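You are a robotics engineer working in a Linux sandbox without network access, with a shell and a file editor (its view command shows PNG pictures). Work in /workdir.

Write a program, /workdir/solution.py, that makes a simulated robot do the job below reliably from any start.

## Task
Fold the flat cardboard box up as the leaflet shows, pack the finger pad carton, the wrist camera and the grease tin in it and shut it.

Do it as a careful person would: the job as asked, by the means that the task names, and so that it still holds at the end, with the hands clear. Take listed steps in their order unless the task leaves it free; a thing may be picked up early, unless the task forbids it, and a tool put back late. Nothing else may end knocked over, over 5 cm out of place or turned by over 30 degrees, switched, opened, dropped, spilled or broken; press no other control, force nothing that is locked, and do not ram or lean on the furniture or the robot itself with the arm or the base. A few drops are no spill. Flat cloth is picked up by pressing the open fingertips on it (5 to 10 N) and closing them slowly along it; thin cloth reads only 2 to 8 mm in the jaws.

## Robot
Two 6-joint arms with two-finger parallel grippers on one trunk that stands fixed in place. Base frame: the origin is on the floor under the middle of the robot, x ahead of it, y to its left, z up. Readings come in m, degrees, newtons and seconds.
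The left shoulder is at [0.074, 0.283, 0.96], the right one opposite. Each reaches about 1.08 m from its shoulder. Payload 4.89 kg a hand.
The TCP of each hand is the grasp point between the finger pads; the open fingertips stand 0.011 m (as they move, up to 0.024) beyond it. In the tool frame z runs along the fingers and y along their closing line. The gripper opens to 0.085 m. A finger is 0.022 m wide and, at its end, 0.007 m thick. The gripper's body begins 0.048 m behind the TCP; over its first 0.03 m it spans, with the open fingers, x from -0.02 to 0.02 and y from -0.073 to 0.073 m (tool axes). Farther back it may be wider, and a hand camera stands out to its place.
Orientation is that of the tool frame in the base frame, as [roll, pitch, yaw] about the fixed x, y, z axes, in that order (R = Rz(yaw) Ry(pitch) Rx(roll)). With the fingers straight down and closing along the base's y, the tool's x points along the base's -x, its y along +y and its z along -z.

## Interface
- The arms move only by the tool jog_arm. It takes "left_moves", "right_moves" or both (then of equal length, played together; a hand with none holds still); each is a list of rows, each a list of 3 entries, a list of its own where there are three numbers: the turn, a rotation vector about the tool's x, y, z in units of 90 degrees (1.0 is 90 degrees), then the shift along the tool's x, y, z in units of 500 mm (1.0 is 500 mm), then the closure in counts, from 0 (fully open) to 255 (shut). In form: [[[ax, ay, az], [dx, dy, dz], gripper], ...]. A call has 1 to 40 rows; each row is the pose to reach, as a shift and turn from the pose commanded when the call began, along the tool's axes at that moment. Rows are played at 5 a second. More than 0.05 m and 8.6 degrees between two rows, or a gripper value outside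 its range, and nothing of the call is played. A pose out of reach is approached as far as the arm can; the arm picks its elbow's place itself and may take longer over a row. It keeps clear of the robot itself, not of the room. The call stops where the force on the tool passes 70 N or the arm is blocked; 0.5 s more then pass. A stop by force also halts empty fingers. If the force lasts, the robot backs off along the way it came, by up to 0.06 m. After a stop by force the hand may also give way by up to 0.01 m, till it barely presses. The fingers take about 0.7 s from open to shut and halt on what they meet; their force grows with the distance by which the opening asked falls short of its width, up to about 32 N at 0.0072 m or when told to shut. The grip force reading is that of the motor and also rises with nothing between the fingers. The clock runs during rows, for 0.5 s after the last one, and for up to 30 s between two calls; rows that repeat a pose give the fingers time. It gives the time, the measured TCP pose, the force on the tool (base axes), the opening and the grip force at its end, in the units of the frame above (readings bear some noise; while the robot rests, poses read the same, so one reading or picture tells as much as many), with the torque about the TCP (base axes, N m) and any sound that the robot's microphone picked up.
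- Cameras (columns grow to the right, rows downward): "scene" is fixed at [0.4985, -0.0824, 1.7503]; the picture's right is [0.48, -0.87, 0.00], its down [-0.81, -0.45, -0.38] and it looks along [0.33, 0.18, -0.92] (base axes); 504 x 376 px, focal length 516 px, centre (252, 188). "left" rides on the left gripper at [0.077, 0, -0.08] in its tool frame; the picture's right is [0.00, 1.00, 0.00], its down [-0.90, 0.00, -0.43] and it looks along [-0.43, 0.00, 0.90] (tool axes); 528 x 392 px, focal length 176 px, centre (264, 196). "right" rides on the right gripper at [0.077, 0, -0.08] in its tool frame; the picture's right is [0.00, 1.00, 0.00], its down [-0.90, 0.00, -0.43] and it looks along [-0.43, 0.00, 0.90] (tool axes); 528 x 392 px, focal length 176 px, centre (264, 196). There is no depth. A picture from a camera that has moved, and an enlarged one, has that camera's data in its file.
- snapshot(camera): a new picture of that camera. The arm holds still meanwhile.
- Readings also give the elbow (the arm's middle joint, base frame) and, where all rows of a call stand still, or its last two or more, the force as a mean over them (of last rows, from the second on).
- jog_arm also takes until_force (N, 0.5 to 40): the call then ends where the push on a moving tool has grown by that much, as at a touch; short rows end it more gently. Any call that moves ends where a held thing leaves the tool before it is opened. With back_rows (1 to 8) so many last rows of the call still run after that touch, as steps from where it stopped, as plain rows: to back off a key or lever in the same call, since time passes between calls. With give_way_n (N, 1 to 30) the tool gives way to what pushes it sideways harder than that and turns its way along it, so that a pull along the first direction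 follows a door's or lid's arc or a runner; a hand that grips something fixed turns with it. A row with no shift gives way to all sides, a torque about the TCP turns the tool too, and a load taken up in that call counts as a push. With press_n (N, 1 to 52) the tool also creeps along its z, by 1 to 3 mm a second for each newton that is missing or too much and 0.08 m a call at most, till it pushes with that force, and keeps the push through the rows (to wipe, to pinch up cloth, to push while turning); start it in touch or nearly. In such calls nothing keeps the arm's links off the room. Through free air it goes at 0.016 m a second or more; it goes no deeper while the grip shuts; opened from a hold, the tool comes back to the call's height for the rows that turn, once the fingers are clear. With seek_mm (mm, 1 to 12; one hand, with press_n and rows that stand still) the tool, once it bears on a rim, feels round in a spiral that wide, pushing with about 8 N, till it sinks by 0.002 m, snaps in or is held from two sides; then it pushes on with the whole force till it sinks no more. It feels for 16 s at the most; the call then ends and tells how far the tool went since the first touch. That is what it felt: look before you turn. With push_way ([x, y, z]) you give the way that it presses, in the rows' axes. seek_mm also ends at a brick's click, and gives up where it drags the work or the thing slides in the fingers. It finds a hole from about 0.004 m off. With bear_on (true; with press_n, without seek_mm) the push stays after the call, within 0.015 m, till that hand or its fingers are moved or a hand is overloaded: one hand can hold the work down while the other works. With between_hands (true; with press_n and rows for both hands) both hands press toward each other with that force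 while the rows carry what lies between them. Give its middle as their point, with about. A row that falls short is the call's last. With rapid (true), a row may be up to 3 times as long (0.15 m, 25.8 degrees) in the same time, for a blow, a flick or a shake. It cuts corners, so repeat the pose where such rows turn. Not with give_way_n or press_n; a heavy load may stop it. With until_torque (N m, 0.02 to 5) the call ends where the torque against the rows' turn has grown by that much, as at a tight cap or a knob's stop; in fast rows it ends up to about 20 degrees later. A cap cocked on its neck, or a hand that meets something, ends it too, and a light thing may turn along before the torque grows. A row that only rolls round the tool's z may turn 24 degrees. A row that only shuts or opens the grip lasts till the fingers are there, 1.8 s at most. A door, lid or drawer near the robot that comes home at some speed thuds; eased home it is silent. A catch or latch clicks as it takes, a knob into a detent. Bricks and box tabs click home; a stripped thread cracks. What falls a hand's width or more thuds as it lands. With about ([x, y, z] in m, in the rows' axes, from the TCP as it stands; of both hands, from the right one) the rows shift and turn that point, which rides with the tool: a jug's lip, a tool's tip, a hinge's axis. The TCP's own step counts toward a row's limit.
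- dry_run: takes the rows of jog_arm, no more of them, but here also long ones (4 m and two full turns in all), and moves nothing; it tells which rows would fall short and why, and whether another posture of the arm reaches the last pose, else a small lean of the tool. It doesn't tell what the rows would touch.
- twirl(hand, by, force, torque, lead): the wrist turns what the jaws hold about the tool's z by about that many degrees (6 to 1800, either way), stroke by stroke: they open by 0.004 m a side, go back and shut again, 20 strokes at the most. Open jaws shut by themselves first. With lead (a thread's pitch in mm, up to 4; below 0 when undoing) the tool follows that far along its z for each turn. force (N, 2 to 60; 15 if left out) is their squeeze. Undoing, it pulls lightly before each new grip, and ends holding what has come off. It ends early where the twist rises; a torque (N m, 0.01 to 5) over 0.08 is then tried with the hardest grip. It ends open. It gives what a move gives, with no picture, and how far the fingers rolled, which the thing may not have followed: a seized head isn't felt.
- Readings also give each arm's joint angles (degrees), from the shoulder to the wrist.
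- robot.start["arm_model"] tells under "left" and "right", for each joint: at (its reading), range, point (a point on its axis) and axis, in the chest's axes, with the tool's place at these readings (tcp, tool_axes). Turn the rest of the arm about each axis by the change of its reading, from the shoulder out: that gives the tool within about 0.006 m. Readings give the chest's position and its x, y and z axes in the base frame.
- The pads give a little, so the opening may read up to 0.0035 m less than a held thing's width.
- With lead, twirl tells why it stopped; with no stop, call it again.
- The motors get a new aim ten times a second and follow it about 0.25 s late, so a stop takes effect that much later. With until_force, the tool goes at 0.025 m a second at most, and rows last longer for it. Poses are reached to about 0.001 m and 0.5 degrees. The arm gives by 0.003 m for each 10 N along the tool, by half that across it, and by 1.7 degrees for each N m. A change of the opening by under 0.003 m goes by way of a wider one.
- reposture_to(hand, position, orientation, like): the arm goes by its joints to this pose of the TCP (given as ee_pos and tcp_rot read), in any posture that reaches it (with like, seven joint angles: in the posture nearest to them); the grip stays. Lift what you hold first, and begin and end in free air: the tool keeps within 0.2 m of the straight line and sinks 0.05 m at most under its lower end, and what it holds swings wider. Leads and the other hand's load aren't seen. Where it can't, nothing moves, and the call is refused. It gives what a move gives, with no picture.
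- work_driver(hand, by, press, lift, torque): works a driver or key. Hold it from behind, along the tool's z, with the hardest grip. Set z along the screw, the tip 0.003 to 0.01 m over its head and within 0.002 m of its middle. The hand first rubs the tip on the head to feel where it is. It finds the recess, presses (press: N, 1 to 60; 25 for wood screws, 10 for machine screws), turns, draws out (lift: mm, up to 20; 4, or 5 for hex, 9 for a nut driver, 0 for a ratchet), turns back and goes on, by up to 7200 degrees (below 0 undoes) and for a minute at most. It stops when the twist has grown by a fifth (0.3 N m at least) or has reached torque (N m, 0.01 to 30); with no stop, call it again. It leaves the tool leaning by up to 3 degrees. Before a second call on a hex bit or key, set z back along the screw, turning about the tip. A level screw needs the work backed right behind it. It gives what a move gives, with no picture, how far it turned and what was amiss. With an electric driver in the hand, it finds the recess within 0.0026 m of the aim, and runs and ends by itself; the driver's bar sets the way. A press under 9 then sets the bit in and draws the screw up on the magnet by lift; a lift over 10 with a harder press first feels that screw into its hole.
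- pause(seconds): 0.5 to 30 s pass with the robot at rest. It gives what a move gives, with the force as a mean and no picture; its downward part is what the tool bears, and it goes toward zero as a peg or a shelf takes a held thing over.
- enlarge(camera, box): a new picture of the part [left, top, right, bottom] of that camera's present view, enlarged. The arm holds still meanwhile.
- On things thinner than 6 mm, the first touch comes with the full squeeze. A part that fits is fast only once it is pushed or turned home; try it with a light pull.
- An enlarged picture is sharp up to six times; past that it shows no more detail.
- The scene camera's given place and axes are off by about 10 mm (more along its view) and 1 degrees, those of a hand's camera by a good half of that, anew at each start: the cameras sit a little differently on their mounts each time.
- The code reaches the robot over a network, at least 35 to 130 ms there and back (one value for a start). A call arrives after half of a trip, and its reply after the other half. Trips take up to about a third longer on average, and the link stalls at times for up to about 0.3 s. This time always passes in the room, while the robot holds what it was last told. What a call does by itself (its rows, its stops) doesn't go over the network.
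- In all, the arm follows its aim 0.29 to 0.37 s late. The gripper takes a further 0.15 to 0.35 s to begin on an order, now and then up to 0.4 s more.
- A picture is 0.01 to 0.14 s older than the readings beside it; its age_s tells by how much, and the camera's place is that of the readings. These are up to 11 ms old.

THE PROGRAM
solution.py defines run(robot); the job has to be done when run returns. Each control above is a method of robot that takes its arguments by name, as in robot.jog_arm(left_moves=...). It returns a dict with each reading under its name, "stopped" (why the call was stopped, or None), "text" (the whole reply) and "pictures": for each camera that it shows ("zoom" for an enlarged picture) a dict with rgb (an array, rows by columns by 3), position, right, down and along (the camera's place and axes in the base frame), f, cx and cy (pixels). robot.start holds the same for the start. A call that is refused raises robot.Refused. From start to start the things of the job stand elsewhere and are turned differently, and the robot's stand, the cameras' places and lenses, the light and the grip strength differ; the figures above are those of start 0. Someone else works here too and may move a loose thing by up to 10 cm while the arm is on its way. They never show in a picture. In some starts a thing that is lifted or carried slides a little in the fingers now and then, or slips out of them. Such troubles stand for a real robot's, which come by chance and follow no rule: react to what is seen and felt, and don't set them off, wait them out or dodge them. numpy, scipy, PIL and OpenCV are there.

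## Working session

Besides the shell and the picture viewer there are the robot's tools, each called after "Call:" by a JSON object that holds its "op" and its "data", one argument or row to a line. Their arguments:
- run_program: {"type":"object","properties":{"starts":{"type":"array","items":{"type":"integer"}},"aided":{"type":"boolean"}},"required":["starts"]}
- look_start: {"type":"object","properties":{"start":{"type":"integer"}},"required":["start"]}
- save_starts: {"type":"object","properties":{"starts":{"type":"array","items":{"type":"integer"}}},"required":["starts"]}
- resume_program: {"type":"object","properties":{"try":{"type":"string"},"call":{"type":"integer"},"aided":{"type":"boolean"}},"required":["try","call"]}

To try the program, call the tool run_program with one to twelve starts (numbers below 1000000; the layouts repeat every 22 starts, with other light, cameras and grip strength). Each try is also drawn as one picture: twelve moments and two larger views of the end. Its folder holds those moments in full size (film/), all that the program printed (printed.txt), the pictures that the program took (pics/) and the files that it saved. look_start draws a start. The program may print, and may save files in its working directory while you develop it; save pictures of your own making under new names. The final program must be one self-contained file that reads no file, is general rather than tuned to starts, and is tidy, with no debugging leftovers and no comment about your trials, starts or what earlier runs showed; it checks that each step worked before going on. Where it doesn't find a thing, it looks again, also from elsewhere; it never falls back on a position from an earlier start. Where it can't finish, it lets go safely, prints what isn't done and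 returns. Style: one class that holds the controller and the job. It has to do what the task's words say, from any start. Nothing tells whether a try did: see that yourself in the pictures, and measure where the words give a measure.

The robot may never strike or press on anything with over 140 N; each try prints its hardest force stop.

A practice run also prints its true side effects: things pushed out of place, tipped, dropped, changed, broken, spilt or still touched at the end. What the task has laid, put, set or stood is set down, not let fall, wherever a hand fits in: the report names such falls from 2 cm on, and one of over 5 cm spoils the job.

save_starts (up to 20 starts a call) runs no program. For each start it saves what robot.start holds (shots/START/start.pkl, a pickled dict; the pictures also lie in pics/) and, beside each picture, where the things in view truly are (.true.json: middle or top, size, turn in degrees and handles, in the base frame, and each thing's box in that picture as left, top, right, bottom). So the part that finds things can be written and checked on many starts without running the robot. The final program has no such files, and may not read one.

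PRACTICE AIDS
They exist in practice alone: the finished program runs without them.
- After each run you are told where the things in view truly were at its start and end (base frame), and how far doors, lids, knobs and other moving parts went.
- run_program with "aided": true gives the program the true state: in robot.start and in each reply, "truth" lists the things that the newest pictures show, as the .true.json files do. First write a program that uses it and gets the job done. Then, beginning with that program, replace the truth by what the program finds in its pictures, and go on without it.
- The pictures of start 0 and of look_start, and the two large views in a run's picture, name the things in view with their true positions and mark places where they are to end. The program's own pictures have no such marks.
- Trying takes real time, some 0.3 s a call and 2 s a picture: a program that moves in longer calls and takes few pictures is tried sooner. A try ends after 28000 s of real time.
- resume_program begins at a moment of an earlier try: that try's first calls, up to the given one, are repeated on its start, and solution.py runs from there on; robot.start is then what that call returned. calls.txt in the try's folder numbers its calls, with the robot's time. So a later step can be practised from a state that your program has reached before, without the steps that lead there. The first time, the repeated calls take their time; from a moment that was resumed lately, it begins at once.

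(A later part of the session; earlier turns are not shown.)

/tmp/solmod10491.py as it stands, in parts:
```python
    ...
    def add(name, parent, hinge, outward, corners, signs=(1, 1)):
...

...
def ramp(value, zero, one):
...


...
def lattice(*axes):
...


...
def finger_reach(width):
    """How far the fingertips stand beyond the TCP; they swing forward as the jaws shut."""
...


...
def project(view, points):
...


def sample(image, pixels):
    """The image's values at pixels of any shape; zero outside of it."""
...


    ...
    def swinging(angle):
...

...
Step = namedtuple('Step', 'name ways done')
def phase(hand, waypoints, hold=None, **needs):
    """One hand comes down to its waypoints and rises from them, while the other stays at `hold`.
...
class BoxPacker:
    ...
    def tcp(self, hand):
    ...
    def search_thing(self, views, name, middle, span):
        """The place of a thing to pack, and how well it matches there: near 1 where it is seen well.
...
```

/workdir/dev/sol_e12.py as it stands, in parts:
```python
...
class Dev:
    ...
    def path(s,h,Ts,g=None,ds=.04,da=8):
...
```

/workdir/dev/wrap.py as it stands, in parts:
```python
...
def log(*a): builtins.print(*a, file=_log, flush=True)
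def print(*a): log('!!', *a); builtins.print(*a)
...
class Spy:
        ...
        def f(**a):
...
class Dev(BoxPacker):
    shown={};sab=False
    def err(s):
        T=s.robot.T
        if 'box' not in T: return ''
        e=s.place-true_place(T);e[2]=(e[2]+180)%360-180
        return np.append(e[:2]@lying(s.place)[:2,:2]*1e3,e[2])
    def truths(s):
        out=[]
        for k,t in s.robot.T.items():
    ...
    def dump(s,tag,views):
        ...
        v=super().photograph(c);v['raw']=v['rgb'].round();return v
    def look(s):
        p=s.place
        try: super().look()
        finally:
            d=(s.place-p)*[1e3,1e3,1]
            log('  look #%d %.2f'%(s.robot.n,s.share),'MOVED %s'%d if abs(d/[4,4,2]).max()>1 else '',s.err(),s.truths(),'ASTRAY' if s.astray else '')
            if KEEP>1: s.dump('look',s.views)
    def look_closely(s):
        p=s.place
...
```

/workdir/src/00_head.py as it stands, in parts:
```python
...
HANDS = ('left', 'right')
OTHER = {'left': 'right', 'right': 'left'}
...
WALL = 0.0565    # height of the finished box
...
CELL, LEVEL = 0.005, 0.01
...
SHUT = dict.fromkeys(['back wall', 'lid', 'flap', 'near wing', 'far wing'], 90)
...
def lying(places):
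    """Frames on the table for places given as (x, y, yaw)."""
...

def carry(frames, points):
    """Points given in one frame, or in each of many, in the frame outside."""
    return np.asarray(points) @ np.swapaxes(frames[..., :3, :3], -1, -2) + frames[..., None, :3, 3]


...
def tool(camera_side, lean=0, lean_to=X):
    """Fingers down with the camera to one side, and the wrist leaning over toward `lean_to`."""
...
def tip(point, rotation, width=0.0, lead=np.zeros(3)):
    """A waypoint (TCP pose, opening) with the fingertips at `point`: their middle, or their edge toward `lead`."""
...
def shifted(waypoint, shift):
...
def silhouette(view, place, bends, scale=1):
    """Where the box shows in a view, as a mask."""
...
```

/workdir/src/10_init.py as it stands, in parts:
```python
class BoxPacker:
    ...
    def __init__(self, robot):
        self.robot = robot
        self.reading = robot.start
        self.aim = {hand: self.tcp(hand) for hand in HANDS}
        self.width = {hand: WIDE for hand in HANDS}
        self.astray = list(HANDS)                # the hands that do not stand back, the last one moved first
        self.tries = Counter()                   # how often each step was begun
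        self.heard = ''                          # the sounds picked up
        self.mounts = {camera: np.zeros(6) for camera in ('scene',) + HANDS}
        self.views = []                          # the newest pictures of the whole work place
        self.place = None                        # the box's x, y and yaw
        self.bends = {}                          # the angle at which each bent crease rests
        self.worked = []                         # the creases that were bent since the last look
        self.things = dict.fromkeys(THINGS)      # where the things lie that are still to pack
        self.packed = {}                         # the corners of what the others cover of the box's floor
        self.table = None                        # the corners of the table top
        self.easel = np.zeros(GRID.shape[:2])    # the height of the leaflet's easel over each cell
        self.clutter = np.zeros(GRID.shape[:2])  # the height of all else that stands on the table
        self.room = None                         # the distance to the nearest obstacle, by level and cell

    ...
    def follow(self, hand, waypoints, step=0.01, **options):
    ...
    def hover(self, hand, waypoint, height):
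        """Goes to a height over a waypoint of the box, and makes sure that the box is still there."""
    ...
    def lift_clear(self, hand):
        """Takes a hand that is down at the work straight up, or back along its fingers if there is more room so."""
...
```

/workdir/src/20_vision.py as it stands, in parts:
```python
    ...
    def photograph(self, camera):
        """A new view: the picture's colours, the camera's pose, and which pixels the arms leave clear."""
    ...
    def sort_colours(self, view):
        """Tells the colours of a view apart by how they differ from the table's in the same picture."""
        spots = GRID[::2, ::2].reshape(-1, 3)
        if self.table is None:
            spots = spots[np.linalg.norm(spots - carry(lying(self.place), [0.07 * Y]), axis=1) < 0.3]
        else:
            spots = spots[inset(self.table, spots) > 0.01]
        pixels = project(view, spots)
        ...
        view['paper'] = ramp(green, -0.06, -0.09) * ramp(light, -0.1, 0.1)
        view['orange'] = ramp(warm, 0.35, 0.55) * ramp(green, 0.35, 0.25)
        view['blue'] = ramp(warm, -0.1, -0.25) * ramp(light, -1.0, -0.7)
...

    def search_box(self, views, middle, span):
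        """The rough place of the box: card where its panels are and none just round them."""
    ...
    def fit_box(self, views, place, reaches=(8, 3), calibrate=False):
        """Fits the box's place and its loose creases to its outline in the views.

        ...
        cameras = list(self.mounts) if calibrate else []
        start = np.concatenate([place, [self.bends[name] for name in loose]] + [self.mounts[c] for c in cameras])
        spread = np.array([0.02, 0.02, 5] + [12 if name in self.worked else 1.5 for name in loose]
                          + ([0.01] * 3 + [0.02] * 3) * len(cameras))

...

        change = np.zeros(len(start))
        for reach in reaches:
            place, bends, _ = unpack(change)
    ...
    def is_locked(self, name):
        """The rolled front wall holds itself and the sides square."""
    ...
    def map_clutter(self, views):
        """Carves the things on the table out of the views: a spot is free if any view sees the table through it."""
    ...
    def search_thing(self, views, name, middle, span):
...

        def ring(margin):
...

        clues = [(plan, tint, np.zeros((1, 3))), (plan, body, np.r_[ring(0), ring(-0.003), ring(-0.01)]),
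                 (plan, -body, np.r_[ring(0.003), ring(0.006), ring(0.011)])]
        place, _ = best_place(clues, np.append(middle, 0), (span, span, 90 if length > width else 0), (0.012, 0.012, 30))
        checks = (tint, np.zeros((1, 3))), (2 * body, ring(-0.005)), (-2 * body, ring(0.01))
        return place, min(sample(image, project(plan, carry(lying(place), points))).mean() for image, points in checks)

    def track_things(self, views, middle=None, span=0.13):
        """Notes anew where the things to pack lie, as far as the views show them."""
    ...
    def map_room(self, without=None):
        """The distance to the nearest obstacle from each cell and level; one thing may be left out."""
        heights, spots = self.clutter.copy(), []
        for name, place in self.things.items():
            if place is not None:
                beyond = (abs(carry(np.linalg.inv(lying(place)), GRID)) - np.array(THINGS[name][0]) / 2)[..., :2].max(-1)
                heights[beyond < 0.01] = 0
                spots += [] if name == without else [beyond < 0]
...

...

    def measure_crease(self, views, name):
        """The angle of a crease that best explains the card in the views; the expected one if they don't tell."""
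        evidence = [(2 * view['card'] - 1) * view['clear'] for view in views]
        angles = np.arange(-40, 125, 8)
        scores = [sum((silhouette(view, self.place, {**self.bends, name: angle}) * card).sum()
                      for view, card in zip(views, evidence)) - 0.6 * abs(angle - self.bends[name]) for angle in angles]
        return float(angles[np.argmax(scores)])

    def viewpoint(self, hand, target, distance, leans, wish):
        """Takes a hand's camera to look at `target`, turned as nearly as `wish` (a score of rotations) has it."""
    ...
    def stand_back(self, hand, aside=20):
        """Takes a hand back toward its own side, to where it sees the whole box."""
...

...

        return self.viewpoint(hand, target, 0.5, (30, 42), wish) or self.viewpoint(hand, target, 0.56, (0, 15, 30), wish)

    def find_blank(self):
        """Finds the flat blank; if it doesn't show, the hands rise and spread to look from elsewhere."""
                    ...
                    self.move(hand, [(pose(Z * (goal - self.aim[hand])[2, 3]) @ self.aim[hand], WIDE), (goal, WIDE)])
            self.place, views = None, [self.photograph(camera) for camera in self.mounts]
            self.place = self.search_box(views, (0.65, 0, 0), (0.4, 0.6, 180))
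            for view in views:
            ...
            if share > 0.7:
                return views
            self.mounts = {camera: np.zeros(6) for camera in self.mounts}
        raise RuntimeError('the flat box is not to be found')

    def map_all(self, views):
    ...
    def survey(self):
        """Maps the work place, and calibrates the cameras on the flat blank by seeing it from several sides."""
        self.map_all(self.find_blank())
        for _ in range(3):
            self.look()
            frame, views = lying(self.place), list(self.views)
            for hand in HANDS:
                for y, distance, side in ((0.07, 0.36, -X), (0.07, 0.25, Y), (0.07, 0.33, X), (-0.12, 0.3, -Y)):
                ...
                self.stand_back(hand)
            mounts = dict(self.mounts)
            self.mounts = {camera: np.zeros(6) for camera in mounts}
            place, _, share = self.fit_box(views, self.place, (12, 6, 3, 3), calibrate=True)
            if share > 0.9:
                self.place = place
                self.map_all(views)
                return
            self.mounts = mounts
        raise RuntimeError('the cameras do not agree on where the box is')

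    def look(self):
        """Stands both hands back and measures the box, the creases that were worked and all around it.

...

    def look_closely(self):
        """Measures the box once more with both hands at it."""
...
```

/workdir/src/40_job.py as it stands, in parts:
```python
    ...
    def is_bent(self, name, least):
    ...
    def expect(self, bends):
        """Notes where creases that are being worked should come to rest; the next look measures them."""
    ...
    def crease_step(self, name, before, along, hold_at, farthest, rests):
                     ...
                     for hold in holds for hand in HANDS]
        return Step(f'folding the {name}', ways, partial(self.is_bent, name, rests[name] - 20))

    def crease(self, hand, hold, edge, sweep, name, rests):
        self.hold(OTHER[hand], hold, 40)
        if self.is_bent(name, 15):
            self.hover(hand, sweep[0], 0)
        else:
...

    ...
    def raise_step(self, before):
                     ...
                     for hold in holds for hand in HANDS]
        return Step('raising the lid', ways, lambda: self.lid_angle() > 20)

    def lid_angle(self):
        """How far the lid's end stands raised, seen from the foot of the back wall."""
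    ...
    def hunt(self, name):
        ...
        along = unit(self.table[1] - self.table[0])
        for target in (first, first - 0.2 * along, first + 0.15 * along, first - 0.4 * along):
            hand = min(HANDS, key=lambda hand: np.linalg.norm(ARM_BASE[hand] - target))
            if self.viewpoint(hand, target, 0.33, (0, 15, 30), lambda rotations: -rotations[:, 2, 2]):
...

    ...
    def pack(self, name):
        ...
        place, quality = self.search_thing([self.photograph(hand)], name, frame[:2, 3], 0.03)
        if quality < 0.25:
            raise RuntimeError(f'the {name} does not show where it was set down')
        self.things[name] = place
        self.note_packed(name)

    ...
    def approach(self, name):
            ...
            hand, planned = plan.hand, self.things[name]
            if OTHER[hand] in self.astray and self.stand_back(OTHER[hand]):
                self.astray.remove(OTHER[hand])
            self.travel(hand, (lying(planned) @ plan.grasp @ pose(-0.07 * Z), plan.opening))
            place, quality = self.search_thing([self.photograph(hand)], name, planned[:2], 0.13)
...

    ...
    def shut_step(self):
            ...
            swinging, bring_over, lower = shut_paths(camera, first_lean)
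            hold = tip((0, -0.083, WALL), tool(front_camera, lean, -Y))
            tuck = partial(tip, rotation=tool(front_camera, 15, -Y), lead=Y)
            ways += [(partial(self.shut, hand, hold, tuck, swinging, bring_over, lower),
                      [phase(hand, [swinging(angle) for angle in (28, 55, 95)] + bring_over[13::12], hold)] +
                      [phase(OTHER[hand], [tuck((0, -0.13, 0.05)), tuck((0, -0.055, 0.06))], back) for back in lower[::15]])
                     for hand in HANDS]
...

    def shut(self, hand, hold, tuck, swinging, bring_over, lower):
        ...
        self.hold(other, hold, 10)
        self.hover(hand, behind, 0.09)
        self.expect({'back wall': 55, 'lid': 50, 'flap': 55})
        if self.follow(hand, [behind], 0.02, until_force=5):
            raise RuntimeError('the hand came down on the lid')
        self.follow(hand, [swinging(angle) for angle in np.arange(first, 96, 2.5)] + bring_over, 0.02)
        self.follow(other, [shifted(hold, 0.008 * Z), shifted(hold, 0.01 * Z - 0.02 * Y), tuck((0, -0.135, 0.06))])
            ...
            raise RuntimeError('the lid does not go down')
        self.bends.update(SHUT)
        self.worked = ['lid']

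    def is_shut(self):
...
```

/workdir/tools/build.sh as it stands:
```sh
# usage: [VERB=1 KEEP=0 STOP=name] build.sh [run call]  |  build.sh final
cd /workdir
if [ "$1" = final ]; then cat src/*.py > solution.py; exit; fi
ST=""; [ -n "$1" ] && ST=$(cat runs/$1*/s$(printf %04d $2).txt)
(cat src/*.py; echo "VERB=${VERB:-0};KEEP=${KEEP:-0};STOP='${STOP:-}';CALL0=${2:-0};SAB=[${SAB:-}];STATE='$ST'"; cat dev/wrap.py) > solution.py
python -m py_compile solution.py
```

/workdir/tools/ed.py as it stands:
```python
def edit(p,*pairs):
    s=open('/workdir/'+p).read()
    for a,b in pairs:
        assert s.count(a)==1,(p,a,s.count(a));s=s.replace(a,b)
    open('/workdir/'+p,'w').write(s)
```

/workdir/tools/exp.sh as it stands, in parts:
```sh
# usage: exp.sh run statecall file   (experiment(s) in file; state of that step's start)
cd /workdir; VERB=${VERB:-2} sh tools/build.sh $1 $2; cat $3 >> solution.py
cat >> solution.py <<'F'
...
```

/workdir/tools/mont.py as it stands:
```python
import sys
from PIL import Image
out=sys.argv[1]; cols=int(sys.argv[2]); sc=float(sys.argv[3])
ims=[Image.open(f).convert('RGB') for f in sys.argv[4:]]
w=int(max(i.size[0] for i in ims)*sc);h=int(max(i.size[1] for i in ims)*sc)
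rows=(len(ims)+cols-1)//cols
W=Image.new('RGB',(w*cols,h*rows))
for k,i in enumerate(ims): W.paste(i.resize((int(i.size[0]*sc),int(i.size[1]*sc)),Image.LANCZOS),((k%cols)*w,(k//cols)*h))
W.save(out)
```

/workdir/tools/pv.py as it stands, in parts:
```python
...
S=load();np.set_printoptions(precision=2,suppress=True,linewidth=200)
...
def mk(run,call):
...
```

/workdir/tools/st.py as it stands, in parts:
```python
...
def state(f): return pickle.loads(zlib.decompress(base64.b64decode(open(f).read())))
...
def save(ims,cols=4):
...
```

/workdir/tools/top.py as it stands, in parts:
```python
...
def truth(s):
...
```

View /tmp/a.png

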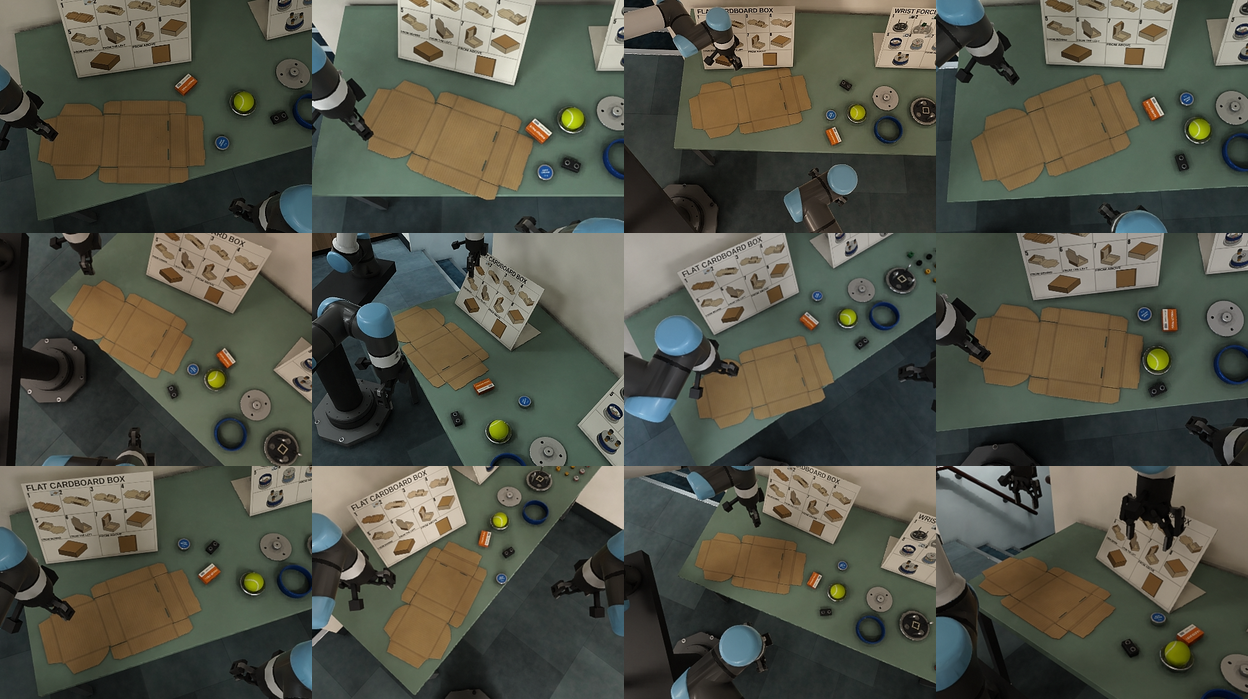

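```bash
cd /workdir && cat > /tmp/e.py <<'E'
import sys;sys.path.insert(0,'tools')
from ed import edit
edit('src/20_vision.py',
("""        start = np.concatenate([place, [self.bends[name] for name in loose]] + [self.mounts[c] for c in cameras])
""","""        start = np.concatenate([place, [self.bends[name] for name in loose], np.zeros(6 * len(cameras))])
"""),
("""        change = np.zeros(len(start))
""","""        change = np.concatenate([np.zeros(3 + len(loose))] + [self.mounts[camera] for camera in cameras]) / spread
"""),
("""        clues = [(plan, tint, np.zeros((1, 3))), (plan, body, np.r_[ring(0), ring(-0.003), ring(-0.01)]),
                 (plan, -body, np.r_[ring(0.003), ring(0.006), ring(0.011)])]
""","""        soft = cv2.GaussianBlur(body, (0, 0), 1.5)
        clues = [(plan, tint, np.zeros((1, 3))), (plan, soft, np.r_[ring(-0.001), ring(-0.004), ring(-0.01)]),
                 (plan, -soft, np.r_[ring(0.002), ring(0.005), ring(0.011)])]
"""),
("(2 * body, ring(-0.005))","(2 * body, ring(-0.007))"),
('''        """The distance to the nearest obstacle from each cell and level; one thing may be left out."""
        heights, spots = self.clutter.copy(), []
''','''        """The distance to the nearest obstacle from each cell and level; one thing may be left out.

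        A bright dish mirrors the table and does not show, so a low rim is assumed round whatever stands tall."""
        from_tall = cv2.distanceTransform(np.uint8(self.clutter < 0.04), cv2.DIST_L2, 5) * CELL
        heights, spots = np.maximum(self.clutter, 0.03 * (from_tall < 0.021)), []
'''),
('''    def measure_crease(self, views, name):
        """The angle of a crease that best explains the card in the views; the expected one if they don't tell."""
        evidence = [(2 * view['card'] - 1) * view['clear'] for view in views]
        angles = np.arange(-40, 125, 8)
        scores = [sum((silhouette(view, self.place, {**self.bends, name: angle}) * card).sum()
                      for view, card in zip(views, evidence)) - 0.6 * abs(angle - self.bends[name]) for angle in angles]
        return float(angles[np.argmax(scores)])
''','''    def measure_creases(self, views, names):
        """Finds the angles of creases that best explain the card in the views; the expected ones if they don't tell."""
        evidence = [(2 * view['card'] - 1) * view['clear'] for view in views]

        def score(bends):
            shown = sum((silhouette(view, self.place, bends) * card).sum() for view, card in zip(views, evidence))
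            return shown - 0.6 * sum(abs(bends[name] - self.bends[name]) for name in names)

        options = itertools.product(range(-40, 125, 8), repeat=len(names))
        self.bends = max(({**self.bends, **dict(zip(names, angles))} for angles in options), key=score)
'''),
('''        return self.viewpoint(hand, target, 0.5, (30, 42), wish) or self.viewpoint(hand, target, 0.56, (0, 15, 30), wish)
''','''        if hand in self.astray and (self.viewpoint(hand, target, 0.5, (30, 42), wish)
                                    or self.viewpoint(hand, target, 0.56, (0, 15, 30), wish)):
            self.astray.remove(hand)

    def overview(self, aside=20):
        """Stands both hands back and takes a picture with each camera."""
        for hand in self.astray:
            self.lift_clear(hand)
        for hand in self.astray * 2:
            self.stand_back(hand, aside)
        return [self.photograph(camera) for camera in self.mounts]
'''),
('''            self.place, views = None, [self.photograph(camera) for camera in self.mounts]
''','''            self.place, self.mounts = None, {camera: np.zeros(6) for camera in self.mounts}
            views = [self.photograph(camera) for camera in self.mounts]
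'''),
('''                return views
            self.mounts = {camera: np.zeros(6) for camera in self.mounts}
''','''                return views
'''),
('''        self.map_all(self.find_blank())
        for _ in range(3):
            self.look()
            frame, views = lying(self.place), list(self.views)
''','''        for _ in range(3):
            self.map_all(self.find_blank())
            frame, views = lying(self.place), self.overview()
'''),
('''            mounts = dict(self.mounts)
            self.mounts = {camera: np.zeros(6) for camera in mounts}
            place, _, share = self.fit_box(views, self.place, (12, 6, 3, 3), calibrate=True)
            if share > 0.9:
                self.place = place
                self.map_all(views)
                return
            self.mounts = mounts
''','''            self.place, _, share = self.fit_box(views, self.place, (14, 8, 4, 3, 3), calibrate=True)
            if share > 0.9:
                self.map_all(views)
                return
'''),
)
s=open('src/20_vision.py').read()
a=s.index('    def look(self):');b=s.index('    def look_closely')
s=s[:a]+'''    def recognise(self, views, span, together):
        """Measures the box within `span` of its place, and its worked creases, the first so many `together`.

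        Tells whether that explains the views."""
        if span:
            self.place = self.search_box(views, self.place, (span, span, 300 * span))
        self.measure_creases(views, self.worked[:together])
        self.place = self.fit_box(views, self.place, (8,))[0]
        for name in self.worked + self.worked[:-1]:
            self.measure_creases(views, [name])
        self.place, self.bends, share = self.fit_box(views, self.place, (6, 3))
        return share > 0.65

    def look(self):
        """Measures the box and all around it. If it is not as expected, it is searched for, at last from elsewhere."""
        expected = self.place, self.bends
        for aside in (20, 45, 0):
            views = self.overview(aside)
            for span, together in ((0, 0), (0, 2), (0.16, 0), (0.3, 2)):
                if self.recognise(views, span, together):
                    self.worked = []
                    self.map_clutter(views)
                    self.track_things(views)
                    self.map_room()
                    return
                self.place, self.bends = expected
            self.worked += [name for name in self.bends if not self.is_locked(name) and name not in self.worked]
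            self.astray = list(HANDS)
        raise RuntimeError('the box does not look as it should')

'''+s[b:]
open('src/20_vision.py','w').write(s)
edit('src/10_init.py',("""        self.views = []                          # the newest pictures of the whole work place
""",""))
edit('src/40_job.py',
("""        return Step(f'folding the {name}', ways, partial(self.is_bent, name, rests[name] - 20))
""","""        return Step(f'folding the {name}', ways, lambda: self.is_bent(name, rests[name] - 20) or self.is_raised())
"""),
("""        self.hold(OTHER[hand], hold, 40)
""","""        self.hold(OTHER[hand], hold, 40)
        self.bends = {name: angle for name, angle in self.bends.items() if name not in ('back wall', 'lid')}
"""),
("ways, lambda: self.lid_angle() > 20)\n","ways, self.is_raised)\n\n    def is_raised(self):\n        return self.lid_angle() > 20\n"),
("""        for target in (first, first - 0.2 * along, first + 0.15 * along, first - 0.4 * along):
""","""        for target in (first, lying(self.place)[:3, 3], first - 0.2 * along, first + 0.15 * along, first - 0.4 * along):
"""),
("""            if OTHER[hand] in self.astray and self.stand_back(OTHER[hand]):
                self.astray.remove(OTHER[hand])
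""","""            self.stand_back(OTHER[hand])
"""),
("""        if quality < 0.25:
            raise RuntimeError(f'the {name} does not show where it was set down')
        self.things[name] = place
""","""        if quality < 0.25:
            place = place_of(frame @ np.linalg.inv(plan.grasp))
        self.things[name] = place
"""),
("""                      [phase(hand, [swinging(angle) for angle in (28, 55, 95)] + bring_over[13::12], hold)] +
""","""                      [phase(hand, keys, hold)] +
"""),
("""            hold = tip((0, -0.083, WALL), tool(front_camera, lean, -Y))
""","""            keys = [shifted(swinging(28), 0.06 * Y + 0.07 * Z)] + [swinging(angle) for angle in (28, 55, 95)] + bring_over[13::12]
            hold = tip((0, -0.083, WALL), tool(front_camera, lean, -Y))
"""),
("""        self.hover(hand, behind, 0.09)
        self.expect({'back wall': 55, 'lid': 50, 'flap': 55})
        if self.follow(hand, [behind], 0.02, until_force=5):
            raise RuntimeError('the hand came down on the lid')
""","""        self.hover(hand, shifted(behind, 0.038 * Y), 0.08)
        if self.follow(hand, [behind], 0.02, until_force=5):
            raise RuntimeError('the hand came down on the lid')
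        self.expect({'back wall': 55, 'lid': 50, 'flap': 55})
"""),
("""        self.bends.update(SHUT)
        self.worked = ['lid']
""","""        self.bends.update(SHUT)
        self.worked = ['back wall', 'lid']
"""),
)
edit('src/00_head.py',('''def carry(frames, points):''','''def place_of(frame):
    return np.append(frame[:2, 3], np.degrees(np.arctan2(frame[1, 0], frame[0, 0])))


def carry(frames, points):'''))
E
python /tmp/e.py; cat tools/fake.py; ls runs/035_start40/*.pkl runs/035_start43/*.pkl | tail -12; sed -n '/raising the lid/,$p' runs/035_start43/log.txt | grep -v "close\|hold\|f#" | cut -c1-150
```

```text
"kinematic dry run of the whole job on a saved start: checks the planner"
import sys;sys.path.insert(0,'/workdir/tools')
from off import *
from scipy.spatial.transform import Rotation as Rot
S=load();np.set_printoptions(precision=3,suppress=True,linewidth=200)
class Fake(S.BoxPacker):
    def move(s,h,wps,step=.04,**o):
        last=s.aim[h];P=[]
        for f,w in wps: P+=S.glide(last,f,max(step,.02));last=f
        m,balls=s.margin(h,np.array(P),s.width[h]);g=S.gap(*balls,*s.body(S.OTHER[h])).min()
        s.worst=np.minimum(s.worst,[m.min(),g])
        s.aim[h],s.width[h]=wps[-1];s.astray=[h]+[o for o in s.astray if o!=h];r=s.reading=dict(s.reading)
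        r[h+'_ee_pos']=last[:3,3];r[h+'_tcp_rot']=Rot.from_matrix(last[:3,:3]).as_euler('xyz',degrees=True);r[h+'_opening']=wps[-1][1];r[h+'_grip_force']=20
        s.heard+='click click'*('press_n' in o);s.n+=1
        return sys._getframe(2).f_code.co_name in('touch','seat_tabs') or o.get('until_force')==2
    def force(s,h): return s.push
    def lift_edge(s,h,e,n,a): s.push=10*e.outward;super().lift_edge(h,e,n,a)
    def fold_ear(s,h,o,p,n): super().fold_ear(h,o,p,n);s.bends[n.split()[0]+' side']=72
    def rate(s,w,p):
        r=super().rate(w,p);s.rated=r[0][0] if len(p) else 0;return r
    def look(s,changed=()):
        for h in s.astray: s.lift_clear(h)
        for h in s.astray*2:
            if h in s.astray and s.stand_back(h): s.astray.remove(h)
        if s.astray: s.log.append('NOSTAND%s'%s.astray)
        s.map_room()
    def look_closely(s): pass
    def check_held(s,*a): pass
    def plan_drag(s,n):
        r=super().plan_drag(n);s.log.append('(%s %d %s)'%(r[0][0],np.degrees(np.arccos(-r[1][0][2,2])),(r[2]*1e3).round()));return r
    def set_down(s,h,n,f): super().set_down(h,n,f);g=f@np.linalg.inv(s.cp.grasp);s.things[n]=np.array([*g[:2,3],np.degrees(np.arctan2(g[1,0],g[0,0]))])
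    def photograph(s,c): return None if s.room is not None else super().photograph(c)
    def search_thing(s,v,n,m,span):
        if v[0] is not None: return super().search_thing(v,n,m,span)
        return (s.things[n].copy() if s.things[n] is not None else np.append(m,0)),1
    def survey(s):
        f='/tmp/sv%d.pkl'%s.start_n
        if not os.path.exists(f): s.map_all(s.find_blank());pickle.dump({k:getattr(s,k) for k in('place','things','table','easel','clutter')},open(f,'wb'))
        s.__dict__.update(pickle.load(open(f,'rb')))
        for n,p in s.things.items():
            if p is None: t=truth(s.start_n)[n];p=s.things[n]=np.array([*t['centre'][:2],t['yaw']])
            s.clutter[np.linalg.norm(S.GRID[...,:2]-p[:2],axis=-1)<S.THINGS[n][0][0]/2+.025]=0
        s.map_room();s.look()
    def slide(s,h,n,w,t): s.log.append('[slide %s%s %s]'%(h[0],n and n[0],((t[-1]-t[0])*[100,100,1]).round().astype(int)));super().slide(h,n,w,t)
    def plan_carry(s,n):
        r=s.cp=super().plan_carry(n)
        if r is None: s.log.append('DRAG');return r
        s.log.append('(%s %d %d %s)'%(r[0][0],np.degrees(np.arccos(-r.grasp[2,2])),r.span*1e3,(r.drop[:2,3]*1e3).round().astype(int)));return r
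    def make_room(s,steps):
        a=super().make_room(steps);s.log.append(''.join(w[0] for w in steps[0][0].split() if w!='the')+':'+a.args[0][0]+'%d'%(s.rated*1e3));return a
    def travel(s,h,w,held=0.):
        if s.route(h,s.aim[h],w[0],max(w[1],s.width[h],held)) is None:
            s.k=getattr(s,'k',0)+1;pickle.dump(({k:v for k,v in s.__dict__.items() if k not in('robot','views','reading')},{k:v for k,v in s.reading.items() if k!='pictures'},h,w,held),open('/tmp/fk_%d_%d.pkl'%(s.start_n,s.k),'wb'))
        super().travel(h,w,held)
    def attempt(s,steps):
        s.worst=np.ones(2)
        if s.tries[steps[0].name]>3: raise RuntimeError('x: enough')
        super().attempt(steps)
        if s.worst[0]<-.004 or s.worst[1]<-.004: s.log.append('!%s'%(s.worst*1e3).round())
if __name__=='__main__':
  for n in map(int,sys.argv[1:]):
    r=Still(n);r.Refused=KeyboardInterrupt;b=Fake(r);b.log=[];b.start_n=n;b.n=0;b.worst=np.ones(2);t=time.time()
    S.print=lambda m:b.log.append('<'+m.split(': ')[1][:40]+'>') if 'is folded' not in m else None
    b.run();print(n,' '.join(b.log),b.n,'%ds'%(time.time()-t),flush=True)
runs/035_start43/v0401_look.pkl
runs/035_start43/v0426_look.pkl
runs/035_start43/v0449_look.pkl
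runs/035_start43/v0472_look.pkl
runs/035_start43/v0495_look.pkl
runs/035_start43/v0516_look.pkl
runs/035_start43/v0537_look.pkl
runs/035_start43/v0562_look.pkl
runs/035_start43/v0583_look.pkl
runs/035_start43/v0604_look.pkl
runs/035_start43/v0629_look.pkl
runs/035_start43/v0674_look.pkl
raising the lid #401 t=873
  way left 18
  look #426 0.99  [-0.4 -1.  -0.1] flap=46(47) lid=11(12) bw=22(22) 
packing the finger pad carton #426 t=926
  way finger pad carton 18
  carry left lean 0 span 44 [-40.  36.] [  -2.     0.5 -179.8]
  packed [-63.5  -1.9 -19.2  68.3]
  look #449 0.99  [-0.5 -0.9 -0. ]  
packing the wrist camera #449 t=970
  way wrist camera 18
  carry left lean 15 span 30 [43. 52.] [  -2.2    0.2 -178.6]
  packed [22.1 33.3 75.9 66.6]
  look #472 0.99  [-0.4 -1.   0. ]  
packing the grease tin #472 t=1009
  way grease tin 18
  carry left lean 8 span 46 [ 45.9 -28. ] [ -1.2   0.2 157.9]
  packed [ 24.2 -53.   70.2  -7. ]
  look #495 0.98  [-0.2 -1.3 -0.1]  
shutting the lid #495 t=1050
  way left 18
!! shutting the lid: the hand came down on the lid
  look #516 0.95  [ 0.1 -1.5 -0.2]  
folding the flap #516 t=1083
  way left 18
!! folding the flap: the box has moved
  look #537 0.87  [-0.1 -0.8 -0.1] lid=3(13) bw=1(-2) 
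raising the lid #537 t=1119
  way left 18
  look #562 0.97  [ 0.1 -0.7 -0.1] lid=8(9) bw=26(25) 
shutting the lid #562 t=1172
  way left 18
!! shutting the lid: the hand came down on the lid
  look #583 0.94  [ 0.  -0.6  0. ]  
folding the flap #583 t=1208
  way left 18
!! folding the flap: the box has moved
  look #604 0.85  [ 0.2 -0.9  0.2] lid=3(12) bw=0(-1) 
raising the lid #604 t=1246
  way left 18
  look #629 0.96  [-0.4 -0.5  0.1] lid=8(9) bw=18(17) 
shutting the lid #629 t=1296
  way left 18
  look #674 0.25 MOVED [-97.9 124.9  -2.9] [ -3.7 159.7  -2.5] flap=63(90) bw=10(90) ASTRAY
!! Stopped: the box does not look as it should. Not done: shutting the lid
end calls 674 pics 198 time 1402 real 2192 cpu 241 mem 424
```

```bash
cd /workdir && sed -n '/shutting the lid #629/,$p' runs/035_start43/log.txt | cut -c1-150; ls runs/035_start43/pics | grep png | tail -20 | tr '\n' ' '; sed -n '/raising the lid #604/,/look/p' runs/035_start43/log.txt;  sed -n '/raising the lid #537/,/look/p' runs/035_start43/log.txt
```

```text
shutting the lid #629 t=1296
  way left 18
  close 0.96 [0.  1.8 0.2] moved [-1.2  2.   0.2]
  hold right [-0.9 -0.6 10.8]
  close 0.97 [-0.3  2.   0. ] moved [-0.6  0.3  0.1]
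  look #674 0.25 MOVED [-97.9 124.9  -2.9] [ -3.7 159.7  -2.5] flap=63(90) bw=10(90) ASTRAY
!! Stopped: the box does not look as it should. Not done: shutting the lid
end calls 674 pics 198 time 1402 real 2192 cpu 241 mem 424
657_right.png 666_scene.png 667_left.png 668_right.png 672_left.png 673_right.png 680_left.png 681_right.png 699_scene.png 700_left.png 701_right.png 702_scene.png 703_left.png 704_right.png 707_scene.png 708_left.png 709_right.png 712_scene.png 713_left.png 714_right.png raising the lid #604 t=1246
  way left 18
  close 0.95 [0.5 1.4 0. ] moved [-1.2  1.9 -0.2]
  hold right [-5.3  0.7 29.8]
  close 0.82 [-0.7  2.1 -0.2] moved [-0.8 -0.3 -0.2]
   f#619 l [ -0.2 301.   19.3] [-1.4 -4.8  0.8] 
  look #629 0.96  [-0.4 -0.5  0.1] lid=8(9) bw=18(17) 
raising the lid #537 t=1119
  way left 18
  close 0.89 [ 1.9  0.  -0.2] moved [ 1.   2.  -0.1]
  hold right [ 0.9  0.7 30.3]
  close 0.73 [2.  0.3 0.1] moved [0.1 0.3 0.4]
   f#554 l [  0.4 203.4 191.2] [-1.4  1.7  2.8] 
  look #562 0.97  [ 0.1 -0.7 -0.1] lid=8(9) bw=26(25) 
```

```bash
cd /workdir && P=runs/035_start43/pics; python tools/mont.py /tmp/a.png 3 0.75 $P/667_left.png $P/668_right.png $P/680_left.png $P/681_right.png $P/699_scene.png $P/700_left.png
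```

```text
(no output)
```

View /tmp/a.png

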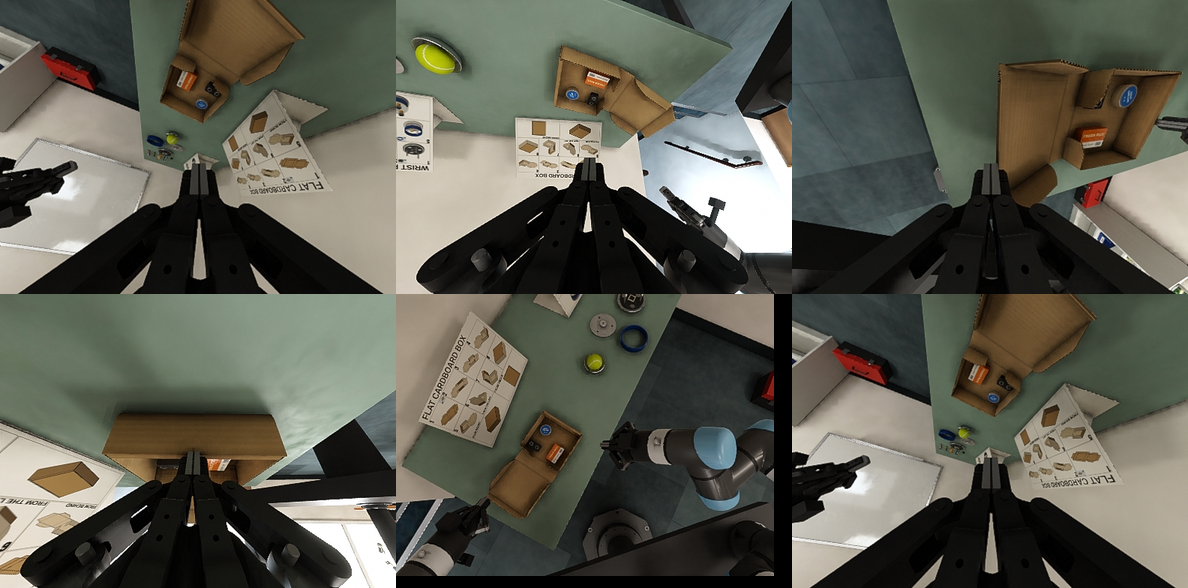

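```bash
cd /workdir && ls runs/035_start40/*.pkl; cat > /tmp/t.py <<'E'
import sys;sys.path.insert(0,'/workdir/tools')
from pv import *
import vt
b,vs,d=vt.views('runs/035_start43/v0674_look.pkl');st=state('runs/035_start43/s0629.txt')
for span,tog in((0,0),(0,2),(.16,0),(.3,2)):
    b.place=st['place'];b.bends={**st['bends'],**S.SHUT};b.worked=['back wall','lid'];t=time.time()
    r=b.recognise(vs,span,tog);print(span,tog,r,(b.place-st['place'])*[1e3,1e3,1],{k:round(b.bends[k]) for k in S.SHUT},time.time()-t)
b=mk('035_start42',475);v=view(b,'035_start42','511_right')
spot=S.carry(S.lying(b.place),[(.048,.044,0)])[0]
p,q=b.search_thing([v],'wrist camera',spot[:2],.03);print((p[:2]-spot[:2])*1e3,p[2]-b.place[2],q)
E
python /tmp/t.py; python tools/vt.py $(ls runs/03[25]*/v002*cal.pkl) 2>&1 | awk '{$1=substr($1,1,12)}1'
```

```text
runs/035_start40/v0003_cal.pkl
runs/035_start40/v0021_look.pkl
0 0 True [-1.45  1.46  0.1 ] {'back wall': 10, 'lid': 8, 'flap': 78, 'near wing': 90, 'far wing': 90} 3.7793173789978027
0 2 True [-1.53  1.59  0.13] {'back wall': 11, 'lid': 6, 'flap': 65, 'near wing': 90, 'far wing': 90} 13.700026035308838
0.16 0 False [-97.74 124.38  -1.97] {'back wall': 46, 'lid': 131, 'flap': 90, 'near wing': 88, 'far wing': 90} 4.308143615722656
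0.3 2 False [-97.45 125.09  -2.53] {'back wall': 46, 'lid': 133, 'flap': 90, 'near wing': 85, 'far wing': 90} 12.77324104309082
[-0.    2.25] 2.2686381963966014 0.9999717
/032_start0/ finger pad carton [-1.9 -0.79] 0.98
/032_start0/ wrist camera [0.85 2.46] 0.85
/032_start0/ grease tin [ 0.6 -0.04] 1.00
032_start13/ finger pad carton [1.25 1. ] 0.80
032_start13/ wrist camera [-0.25 3. ] 0.90
032_start13/ grease tin [0.5 0.5] 0.97
035_start25/ finger pad carton [-1.28 1.77] 0.97
035_start25/ wrist camera [-1.03 5.77] 0.94
035_start25/ grease tin [0.72 1.27] 0.97
Traceback (most recent call last):
File "/workdir/tools/vt.py", line 15, in <module>
b,vs,d=views
~~~~~^^^^^^^
File "/workdir/tools/top.py", line 11, in truth
for t in json.load(open(f'/workdir/shots/{s}/pics/000_{c}.true.json'))['things']: T[t['name']]=t
~~~~^^^^^^^^
FileNotFound [Errno 2] No such file or directory: '/workdir/shots/20/pics/000_scene.true.json'
```

Call:
{"op": "save_starts", "data": {
  "starts": [20,21]
}}

```text
shots/20: start.pkl, pics/000_scene.true.json, pics/000_right.true.json, pics/000_left.true.json
shots/21: start.pkl, pics/000_scene.true.json, pics/000_right.true.json, pics/000_left.true.json
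```

```bash
cd /workdir && python - <<'E'
import sys;sys.path.insert(0,'tools')
from ed import edit
edit('src/40_job.py',("        self.worked = ['back wall', 'lid']\n","        self.worked = ['back wall', 'lid', 'flap']\n"))
E
cat >> tools/pv.py <<'E'
def pics(run):
    "call number -> picture name"
    c=[int(l.split()[0]) for l in open('/workdir/runs/%s/calls.txt'%run) if 'snapshot' in l]
    p=sorted((f[:-4] for f in os.listdir('/workdir/runs/%s/pics'%run) if f.endswith('png') and not f.startswith('000')),key=lambda f:int(f.split('_')[0]))
    return dict(zip(c,p))
E
cat > /tmp/t.py <<'E'
import sys,re;sys.path.insert(0,'/workdir/tools')
from pv import *
for r in sorted(os.listdir('runs')):
    if r[:3] not in('032','033','035'): continue
    P=pics(r);T=truth(int(r.split('start')[1])%22);seen=set()
    for n,c in re.findall(r'^packing the (.*) #(\d+)',open('runs/%s/log.txt'%r).read(),re.M):
        if n in seen: continue
        seen.add(n);c=int(c);b=mk(r,c);k=min(x for x in P if x>c)
        if b.things[n] is None: continue
        v=view(b,r,P[k]);p,q=b.search_thing([v],n,b.things[n][:2],.13);t=T[n]
        print(r,n[:6],(p[:2]-t['centre'][:2])*1e3,round((p[2]-t['yaw']+90)%180-90),'%.2f'%q)
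E
python /tmp/t.py
```

```text
032_start0 finger [-0.34  0.93] -2 1.00
032_start0 wrist  [ 0.16 -1.07] -1 0.67
032_start13 finger [0.3  0.51] -1 1.00
032_start13 wrist  [ 2.55 -1.24] 4 1.00
032_start4 finger [1.17 0.23] 4 0.66
032_start4 wrist  [1.92 0.98] 4 1.00
033_start15 finger [-1.87  0.57] -1 0.68
033_start15 wrist  [ 3.38 -0.68] 6 1.00
033_start15 grease [-0.11  0.82] -75 0.99
035_start25 finger [-0.95  0.74] 0 1.00
035_start25 wrist  [0.8  3.99] -1 0.98
035_start25 grease [1.05 0.24] 42 0.53
035_start42 finger [-3.88 -0.51] 0 0.85
035_start42 wrist  [ 1.87 -0.26] 5 1.00
035_start43 finger [-1.24  0.49] 0 0.48
035_start43 wrist  [-1.49  2.49] -4 1.00
035_start43 grease [ 0.26 -0.51] -3 1.00
```

```bash
cd /workdir && cat > /tmp/t.py <<'E'
import sys,re;sys.path.insert(0,'/workdir/tools')
from pv import *
keep={};o=S.best_place
def bp(clues,*a): keep['c']=clues;return o(clues,*a)
S.best_place=bp;ims=[]
for r,n in (('035_start43','finger pad carton'),('035_start25','grease tin'),('032_start4','finger pad carton'),('032_start0','wrist camera')):
    P=pics(r);c=int(re.findall(r'^packing the %s #(\d+)'%n,open('runs/%s/log.txt'%r).read(),re.M)[0]);b=mk(r,c);k=min(x for x in P if x>c)
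    v=view(b,r,P[k]);p,q=b.search_thing([v],n,b.things[n][:2],.06)
    plan,tint,_=keep['c'][0];body=keep['c'][1][1];print(q,[S.sample(im,S.project(plan,S.carry(S.lying(p),pts))).mean().round(2) for pl,im,pts in keep['c']])
    x,y=S.project(v,S.lying(p)[:3,3]).astype(int)
    ims+=[cv2.resize(np.uint8(i),(200,200)) for i in [v['rgb'][max(y-60,0):y+60,x-60:x+60]]+[np.dstack([np.clip(k*255,0,255)]*3) for k in(tint,body+.5)]]
save(ims,6)
E
python /tmp/t.py
```

```text
0.48310325 [np.float32(0.48), np.float32(0.4), np.float32(0.29)]
0.5252731 [np.float32(1.0), np.float32(0.05), np.float32(0.46)]
0.65897685 [np.float32(1.0), np.float32(0.43), np.float32(0.14)]
0.6655711 [np.float32(1.0), np.float32(0.33), np.float32(0.26)]
```

View /tmp/a.png

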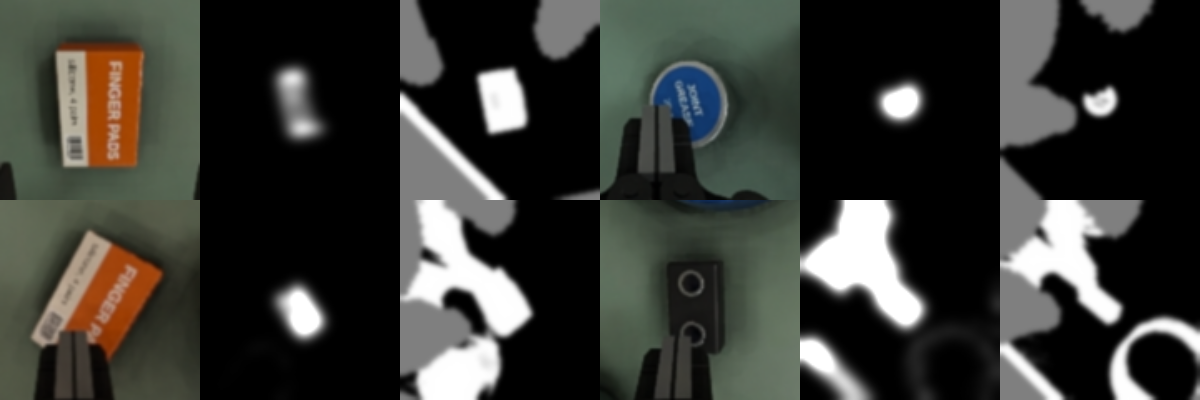

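```bash
cd /workdir && cat > /tmp/t.py <<'E'
import sys,re;sys.path.insert(0,'/workdir/tools')
from pv import *
for r in sorted(os.listdir('runs')):
    if r[:3] not in('032','033','035'): continue
    P=pics(r);m=re.findall(r'^packing the finger pad carton #(\d+)',open('runs/%s/log.txt'%r).read(),re.M)
    if not m: continue
    c=int(m[0]);b=mk(r,c);ks=sorted(x for x in P if x>=c-2)[:7];o=[]
    for k in ks:
        v=view(b,r,P[k]);h=v['hues'];tb=v['table']>.99;rg=h[0]-h[1];rg=rg-np.median(rg[tb])
        card=cv2.erode(silhouette:=S.silhouette(v,b.place,b.bends),np.ones((5,5)))>0;card&=v['clear']>0
        pts=S.carry(S.lying(b.things['finger pad carton']),S.lattice(np.linspace(-.03,.03,13),np.linspace(-.018,.018,9),[.02]))
        val=S.sample(rg,S.project(v,pts))
        o.append('%s %.2f/%.2f o%.2f'%(P[k][4],*(np.percentile(rg[card],[50,99]) if card.any() else (0,0)),np.percentile(val,65)))
    print(r,' | '.join(o[:4]))
E
python /tmp/t.py
```

```text
032_start0 s 0.45/0.54 o0.88 | l 0.43/0.52 o0.62 | r 0.40/0.50 o0.62 | l 0.00/0.00 o0.88
032_start13 s 0.39/0.53 o0.63 | l 0.38/0.50 o0.36 | r 0.41/0.52 o0.29 | r 0.00/0.00 o0.60
032_start4 s 0.44/0.54 o0.69 | l 0.44/0.54 o0.59 | r 0.43/0.51 o0.57 | r 0.00/0.00 o0.61
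033_start15 s 0.43/0.51 o0.80 | l 0.43/0.55 o0.55 | r 0.42/0.53 o0.76 | r 0.00/0.00 o0.72
035_start25 s 0.44/0.53 o0.88 | l 0.43/0.53 o0.59 | r 0.43/0.50 o0.71 | r 0.00/0.00 o0.84
035_start42 s 0.43/0.54 o0.75 | l 0.40/0.52 o0.46 | r 0.36/0.49 o0.72 | r 0.00/0.00 o0.64
035_start43 s 0.43/0.55 o0.69 | l 0.44/0.55 o0.61 | r 0.39/0.50 o0.46 | l 0.43/0.47 o0.86
```

```bash
cd /workdir && python - <<'E'
import sys;sys.path.insert(0,'tools')
from ed import edit
edit('src/20_vision.py',("ramp(warm, 0.35, 0.55) * ramp(green, 0.35, 0.25)","ramp(warm, 0.35, 0.55) * ramp(warm - green, 0.3, 0.45)"))
edit('tools/fake.py',("""        for h in s.astray*2:
            if h in s.astray and s.stand_back(h): s.astray.remove(h)
""","""        for h in s.astray*2: s.stand_back(h)
"""))
edit('dev/wrap.py',("            if KEEP>1: s.dump('look',s.views)\n",""),
("    def look(s):\n","""    def overview(s,*a):
        v=super().overview(*a)
        if KEEP>1: s.dump('look',v)
        return v
    def drag(s,n):
        s.loud=True
        try: super().drag(n)
        finally: s.loud=False
    def move(s,h,w,step=.04,**o):
        r=super().move(h,w,step,**o)
        if (s.loud or r and o.get('until_force')==6) and o:
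            M=s.tcp(h);log('   m#%d'%s.robot.n,h[0],(M[:3,3]+M[:3,2]*finger_reach(s.width[h]))*1e3,(w[-1][0]-M)[:3,3]*1e3,s.reading[h+'_ft_force'],s.reading[h+'_ft_torque'],'T' if r else '')
        return r
    def search_thing(s,v,n,m,span):
        p,q=super().search_thing(v,n,m,span);t=s.robot.T.get(n)
        if len(v)<3: log('  see %s %.2f'%(n[0],q),(p[:2]-m)*1e3,t and (p[:2]-t['centre'][:2])*1e3 if t else '')
        return p,q
    def steps(s):
        st=super().steps()
        return [k for k in st if re.search(ONLY,k.name)]
    def look(s):
"""),("shown={};sab=False","shown={};sab=False;loud=False"),("t and (p[:2]-t['centre'][:2])*1e3 if t else ''","(p[:2]-t['centre'][:2])*1e3 if t else ''"))
edit('tools/build.sh',("STOP='${STOP:-}';","STOP='${STOP:-}';ONLY='${ONLY:-}';"))
E
python tools/vt.py $(ls runs/03[235]*/v002*cal.pkl) 2>&1 | awk '{printf "%s%s", ($2=="finger"?"\n" substr($1,1,12):""), " |" $(NF-3) $(NF-2) " " $(NF-1) " " $NF}' | sed 's/carton//;s/camera//;s/tin//'; echo
(python tools/fake.py 3 18 20 2 > /tmp/o1 2>&1 &  python tools/fake.py 4 12 8 21 > /tmp/o2 2>&1; wait); sh tools/fs.sh; nproc
```

```text
/032_start0/ |[-1.9 -0.79] 0.98 |[0.85 2.46] 0.85 |[0.6 -0.04] 1.00
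032_start13/ |[1.251. ] 0.80 |[-0.253. ] 0.90 |[0.5 0.5] 0.97
033_start15/ |[-2.49 1.07] 0.94 |[-1.74 -0.18] 0.97 |[0.76 0.57] 0.91
033_start18/ |[-1.23 2.46] 0.96 |[0.02 4.71] 0.96 |[0.27 1.96] 0.95
033_start20/ |[1.16 2.81] 0.71 |[2.41 3.06] 0.96 |[0.41 0.31] 0.97
033_start21/ |[-0.63 2.27] 0.90 |[-2.38 1.27] 0.87 |[0.12 0.52] 1.00
/033_start3/ |[-1.18 1.95] 0.96 |[-0.935.2 ] 0.89 |[0.072.2 ] 0.95
/033_start7/ |[-1.24 1.29] 0.87 |[-0.99 2.29] 0.98 |[-0.99 -0.46] 0.98
035_start25/ |[-1.28 1.77] 0.97 |[-1.03 5.77] 0.94 |[0.72 1.27] 0.97
035_start42/ |[-0.73 3.75] 0.60 |[1.27 3.25] 0.97 |[-1.48 1.25] 0.97
035_start43/ |[-1.24 1.52] 0.85 |[-2.99 1.27] 0.86 |[-0.49 -0.23] 1.00
3 fns [slide ln [-12 -4 -8]] .. .. pfpc (r 31 44 [-39 -249]) pfpc (r 0 44 [-40 36]) pwc (r 0 30 [48 44]) pgt DRAG (r 48 [-174. -47. -0.]) pgt (r 0 46 [48 -28]) sl 355 51s
18 fns:r15 [slide ln [-8 -8 -16]] ffs ![27. -33.] fnfe fffe fnbe ffbe sns sfs .. pfpc (l 0 44 [-40 36]) pwc (r 0 30 [-48 -36]) pgt (l 39 46 [190 -140]) pgt (l 0 46 [48 36]) sl 347 45s
20 fns ffs [slide ln [-12 0 -32]] fnfe fffe fnbe ffbe sns sfs .. pfpc (r 0 44 [-40 36]) pwc (r 0 30 [48 44]) pgt (l 31 46 [213 -94]) pgt (l 0 46 [48 -28]) sl 347 56s
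2 fns [slide ln [-14 -6 -8]] .. .. pfpc (r 0 44 [-40 36]) pwc DRAG (r 39 [-174. 47. 0.]) pwc (r 0 30 [48 44]) pgt (r 0 46 [48 -28]) sl 338 45s
4 fns [slide ln [-6 -2 -16]] .. .. pfpc DRAG <no hand can get at the finger pad carton> pfpc DRAG <no hand can get at the finger pad carton> [slide ln [4 -4 0]] pfpc DRAG (r 48 [-127. 127. 0.]) pfpc (l 8 44 [-40 34]) pwc (r 0 30 [48 44]) pgt (r 8 46 [50 -28]) sl 347 97s
12 fns [slide ln [-12 0 -8]] .. .. pfpc (r 15 44 [-40 31]) pwc (r 0 52 [32 52]) pgt (r 15 46 [52 -28]) sl 329 43s
8 fns [slide ln [-6 -6 -8]] ffs ![42. -11.] fnfe fffe fnbe ffbe sns sfs .. pfpc (r 0 44 [-40 36]) pwc (r 0 30 [48 44]) pgt (r 23 46 [55 -28]) sl 329 40s
21 fns .. [slide ln [2 6 -24]] .. pfpc (l 0 44 [-40 36]) pwc (l 15 30 [53 44]) pgt (l 8 46 [46 -28]) sl 330 48s
2
```

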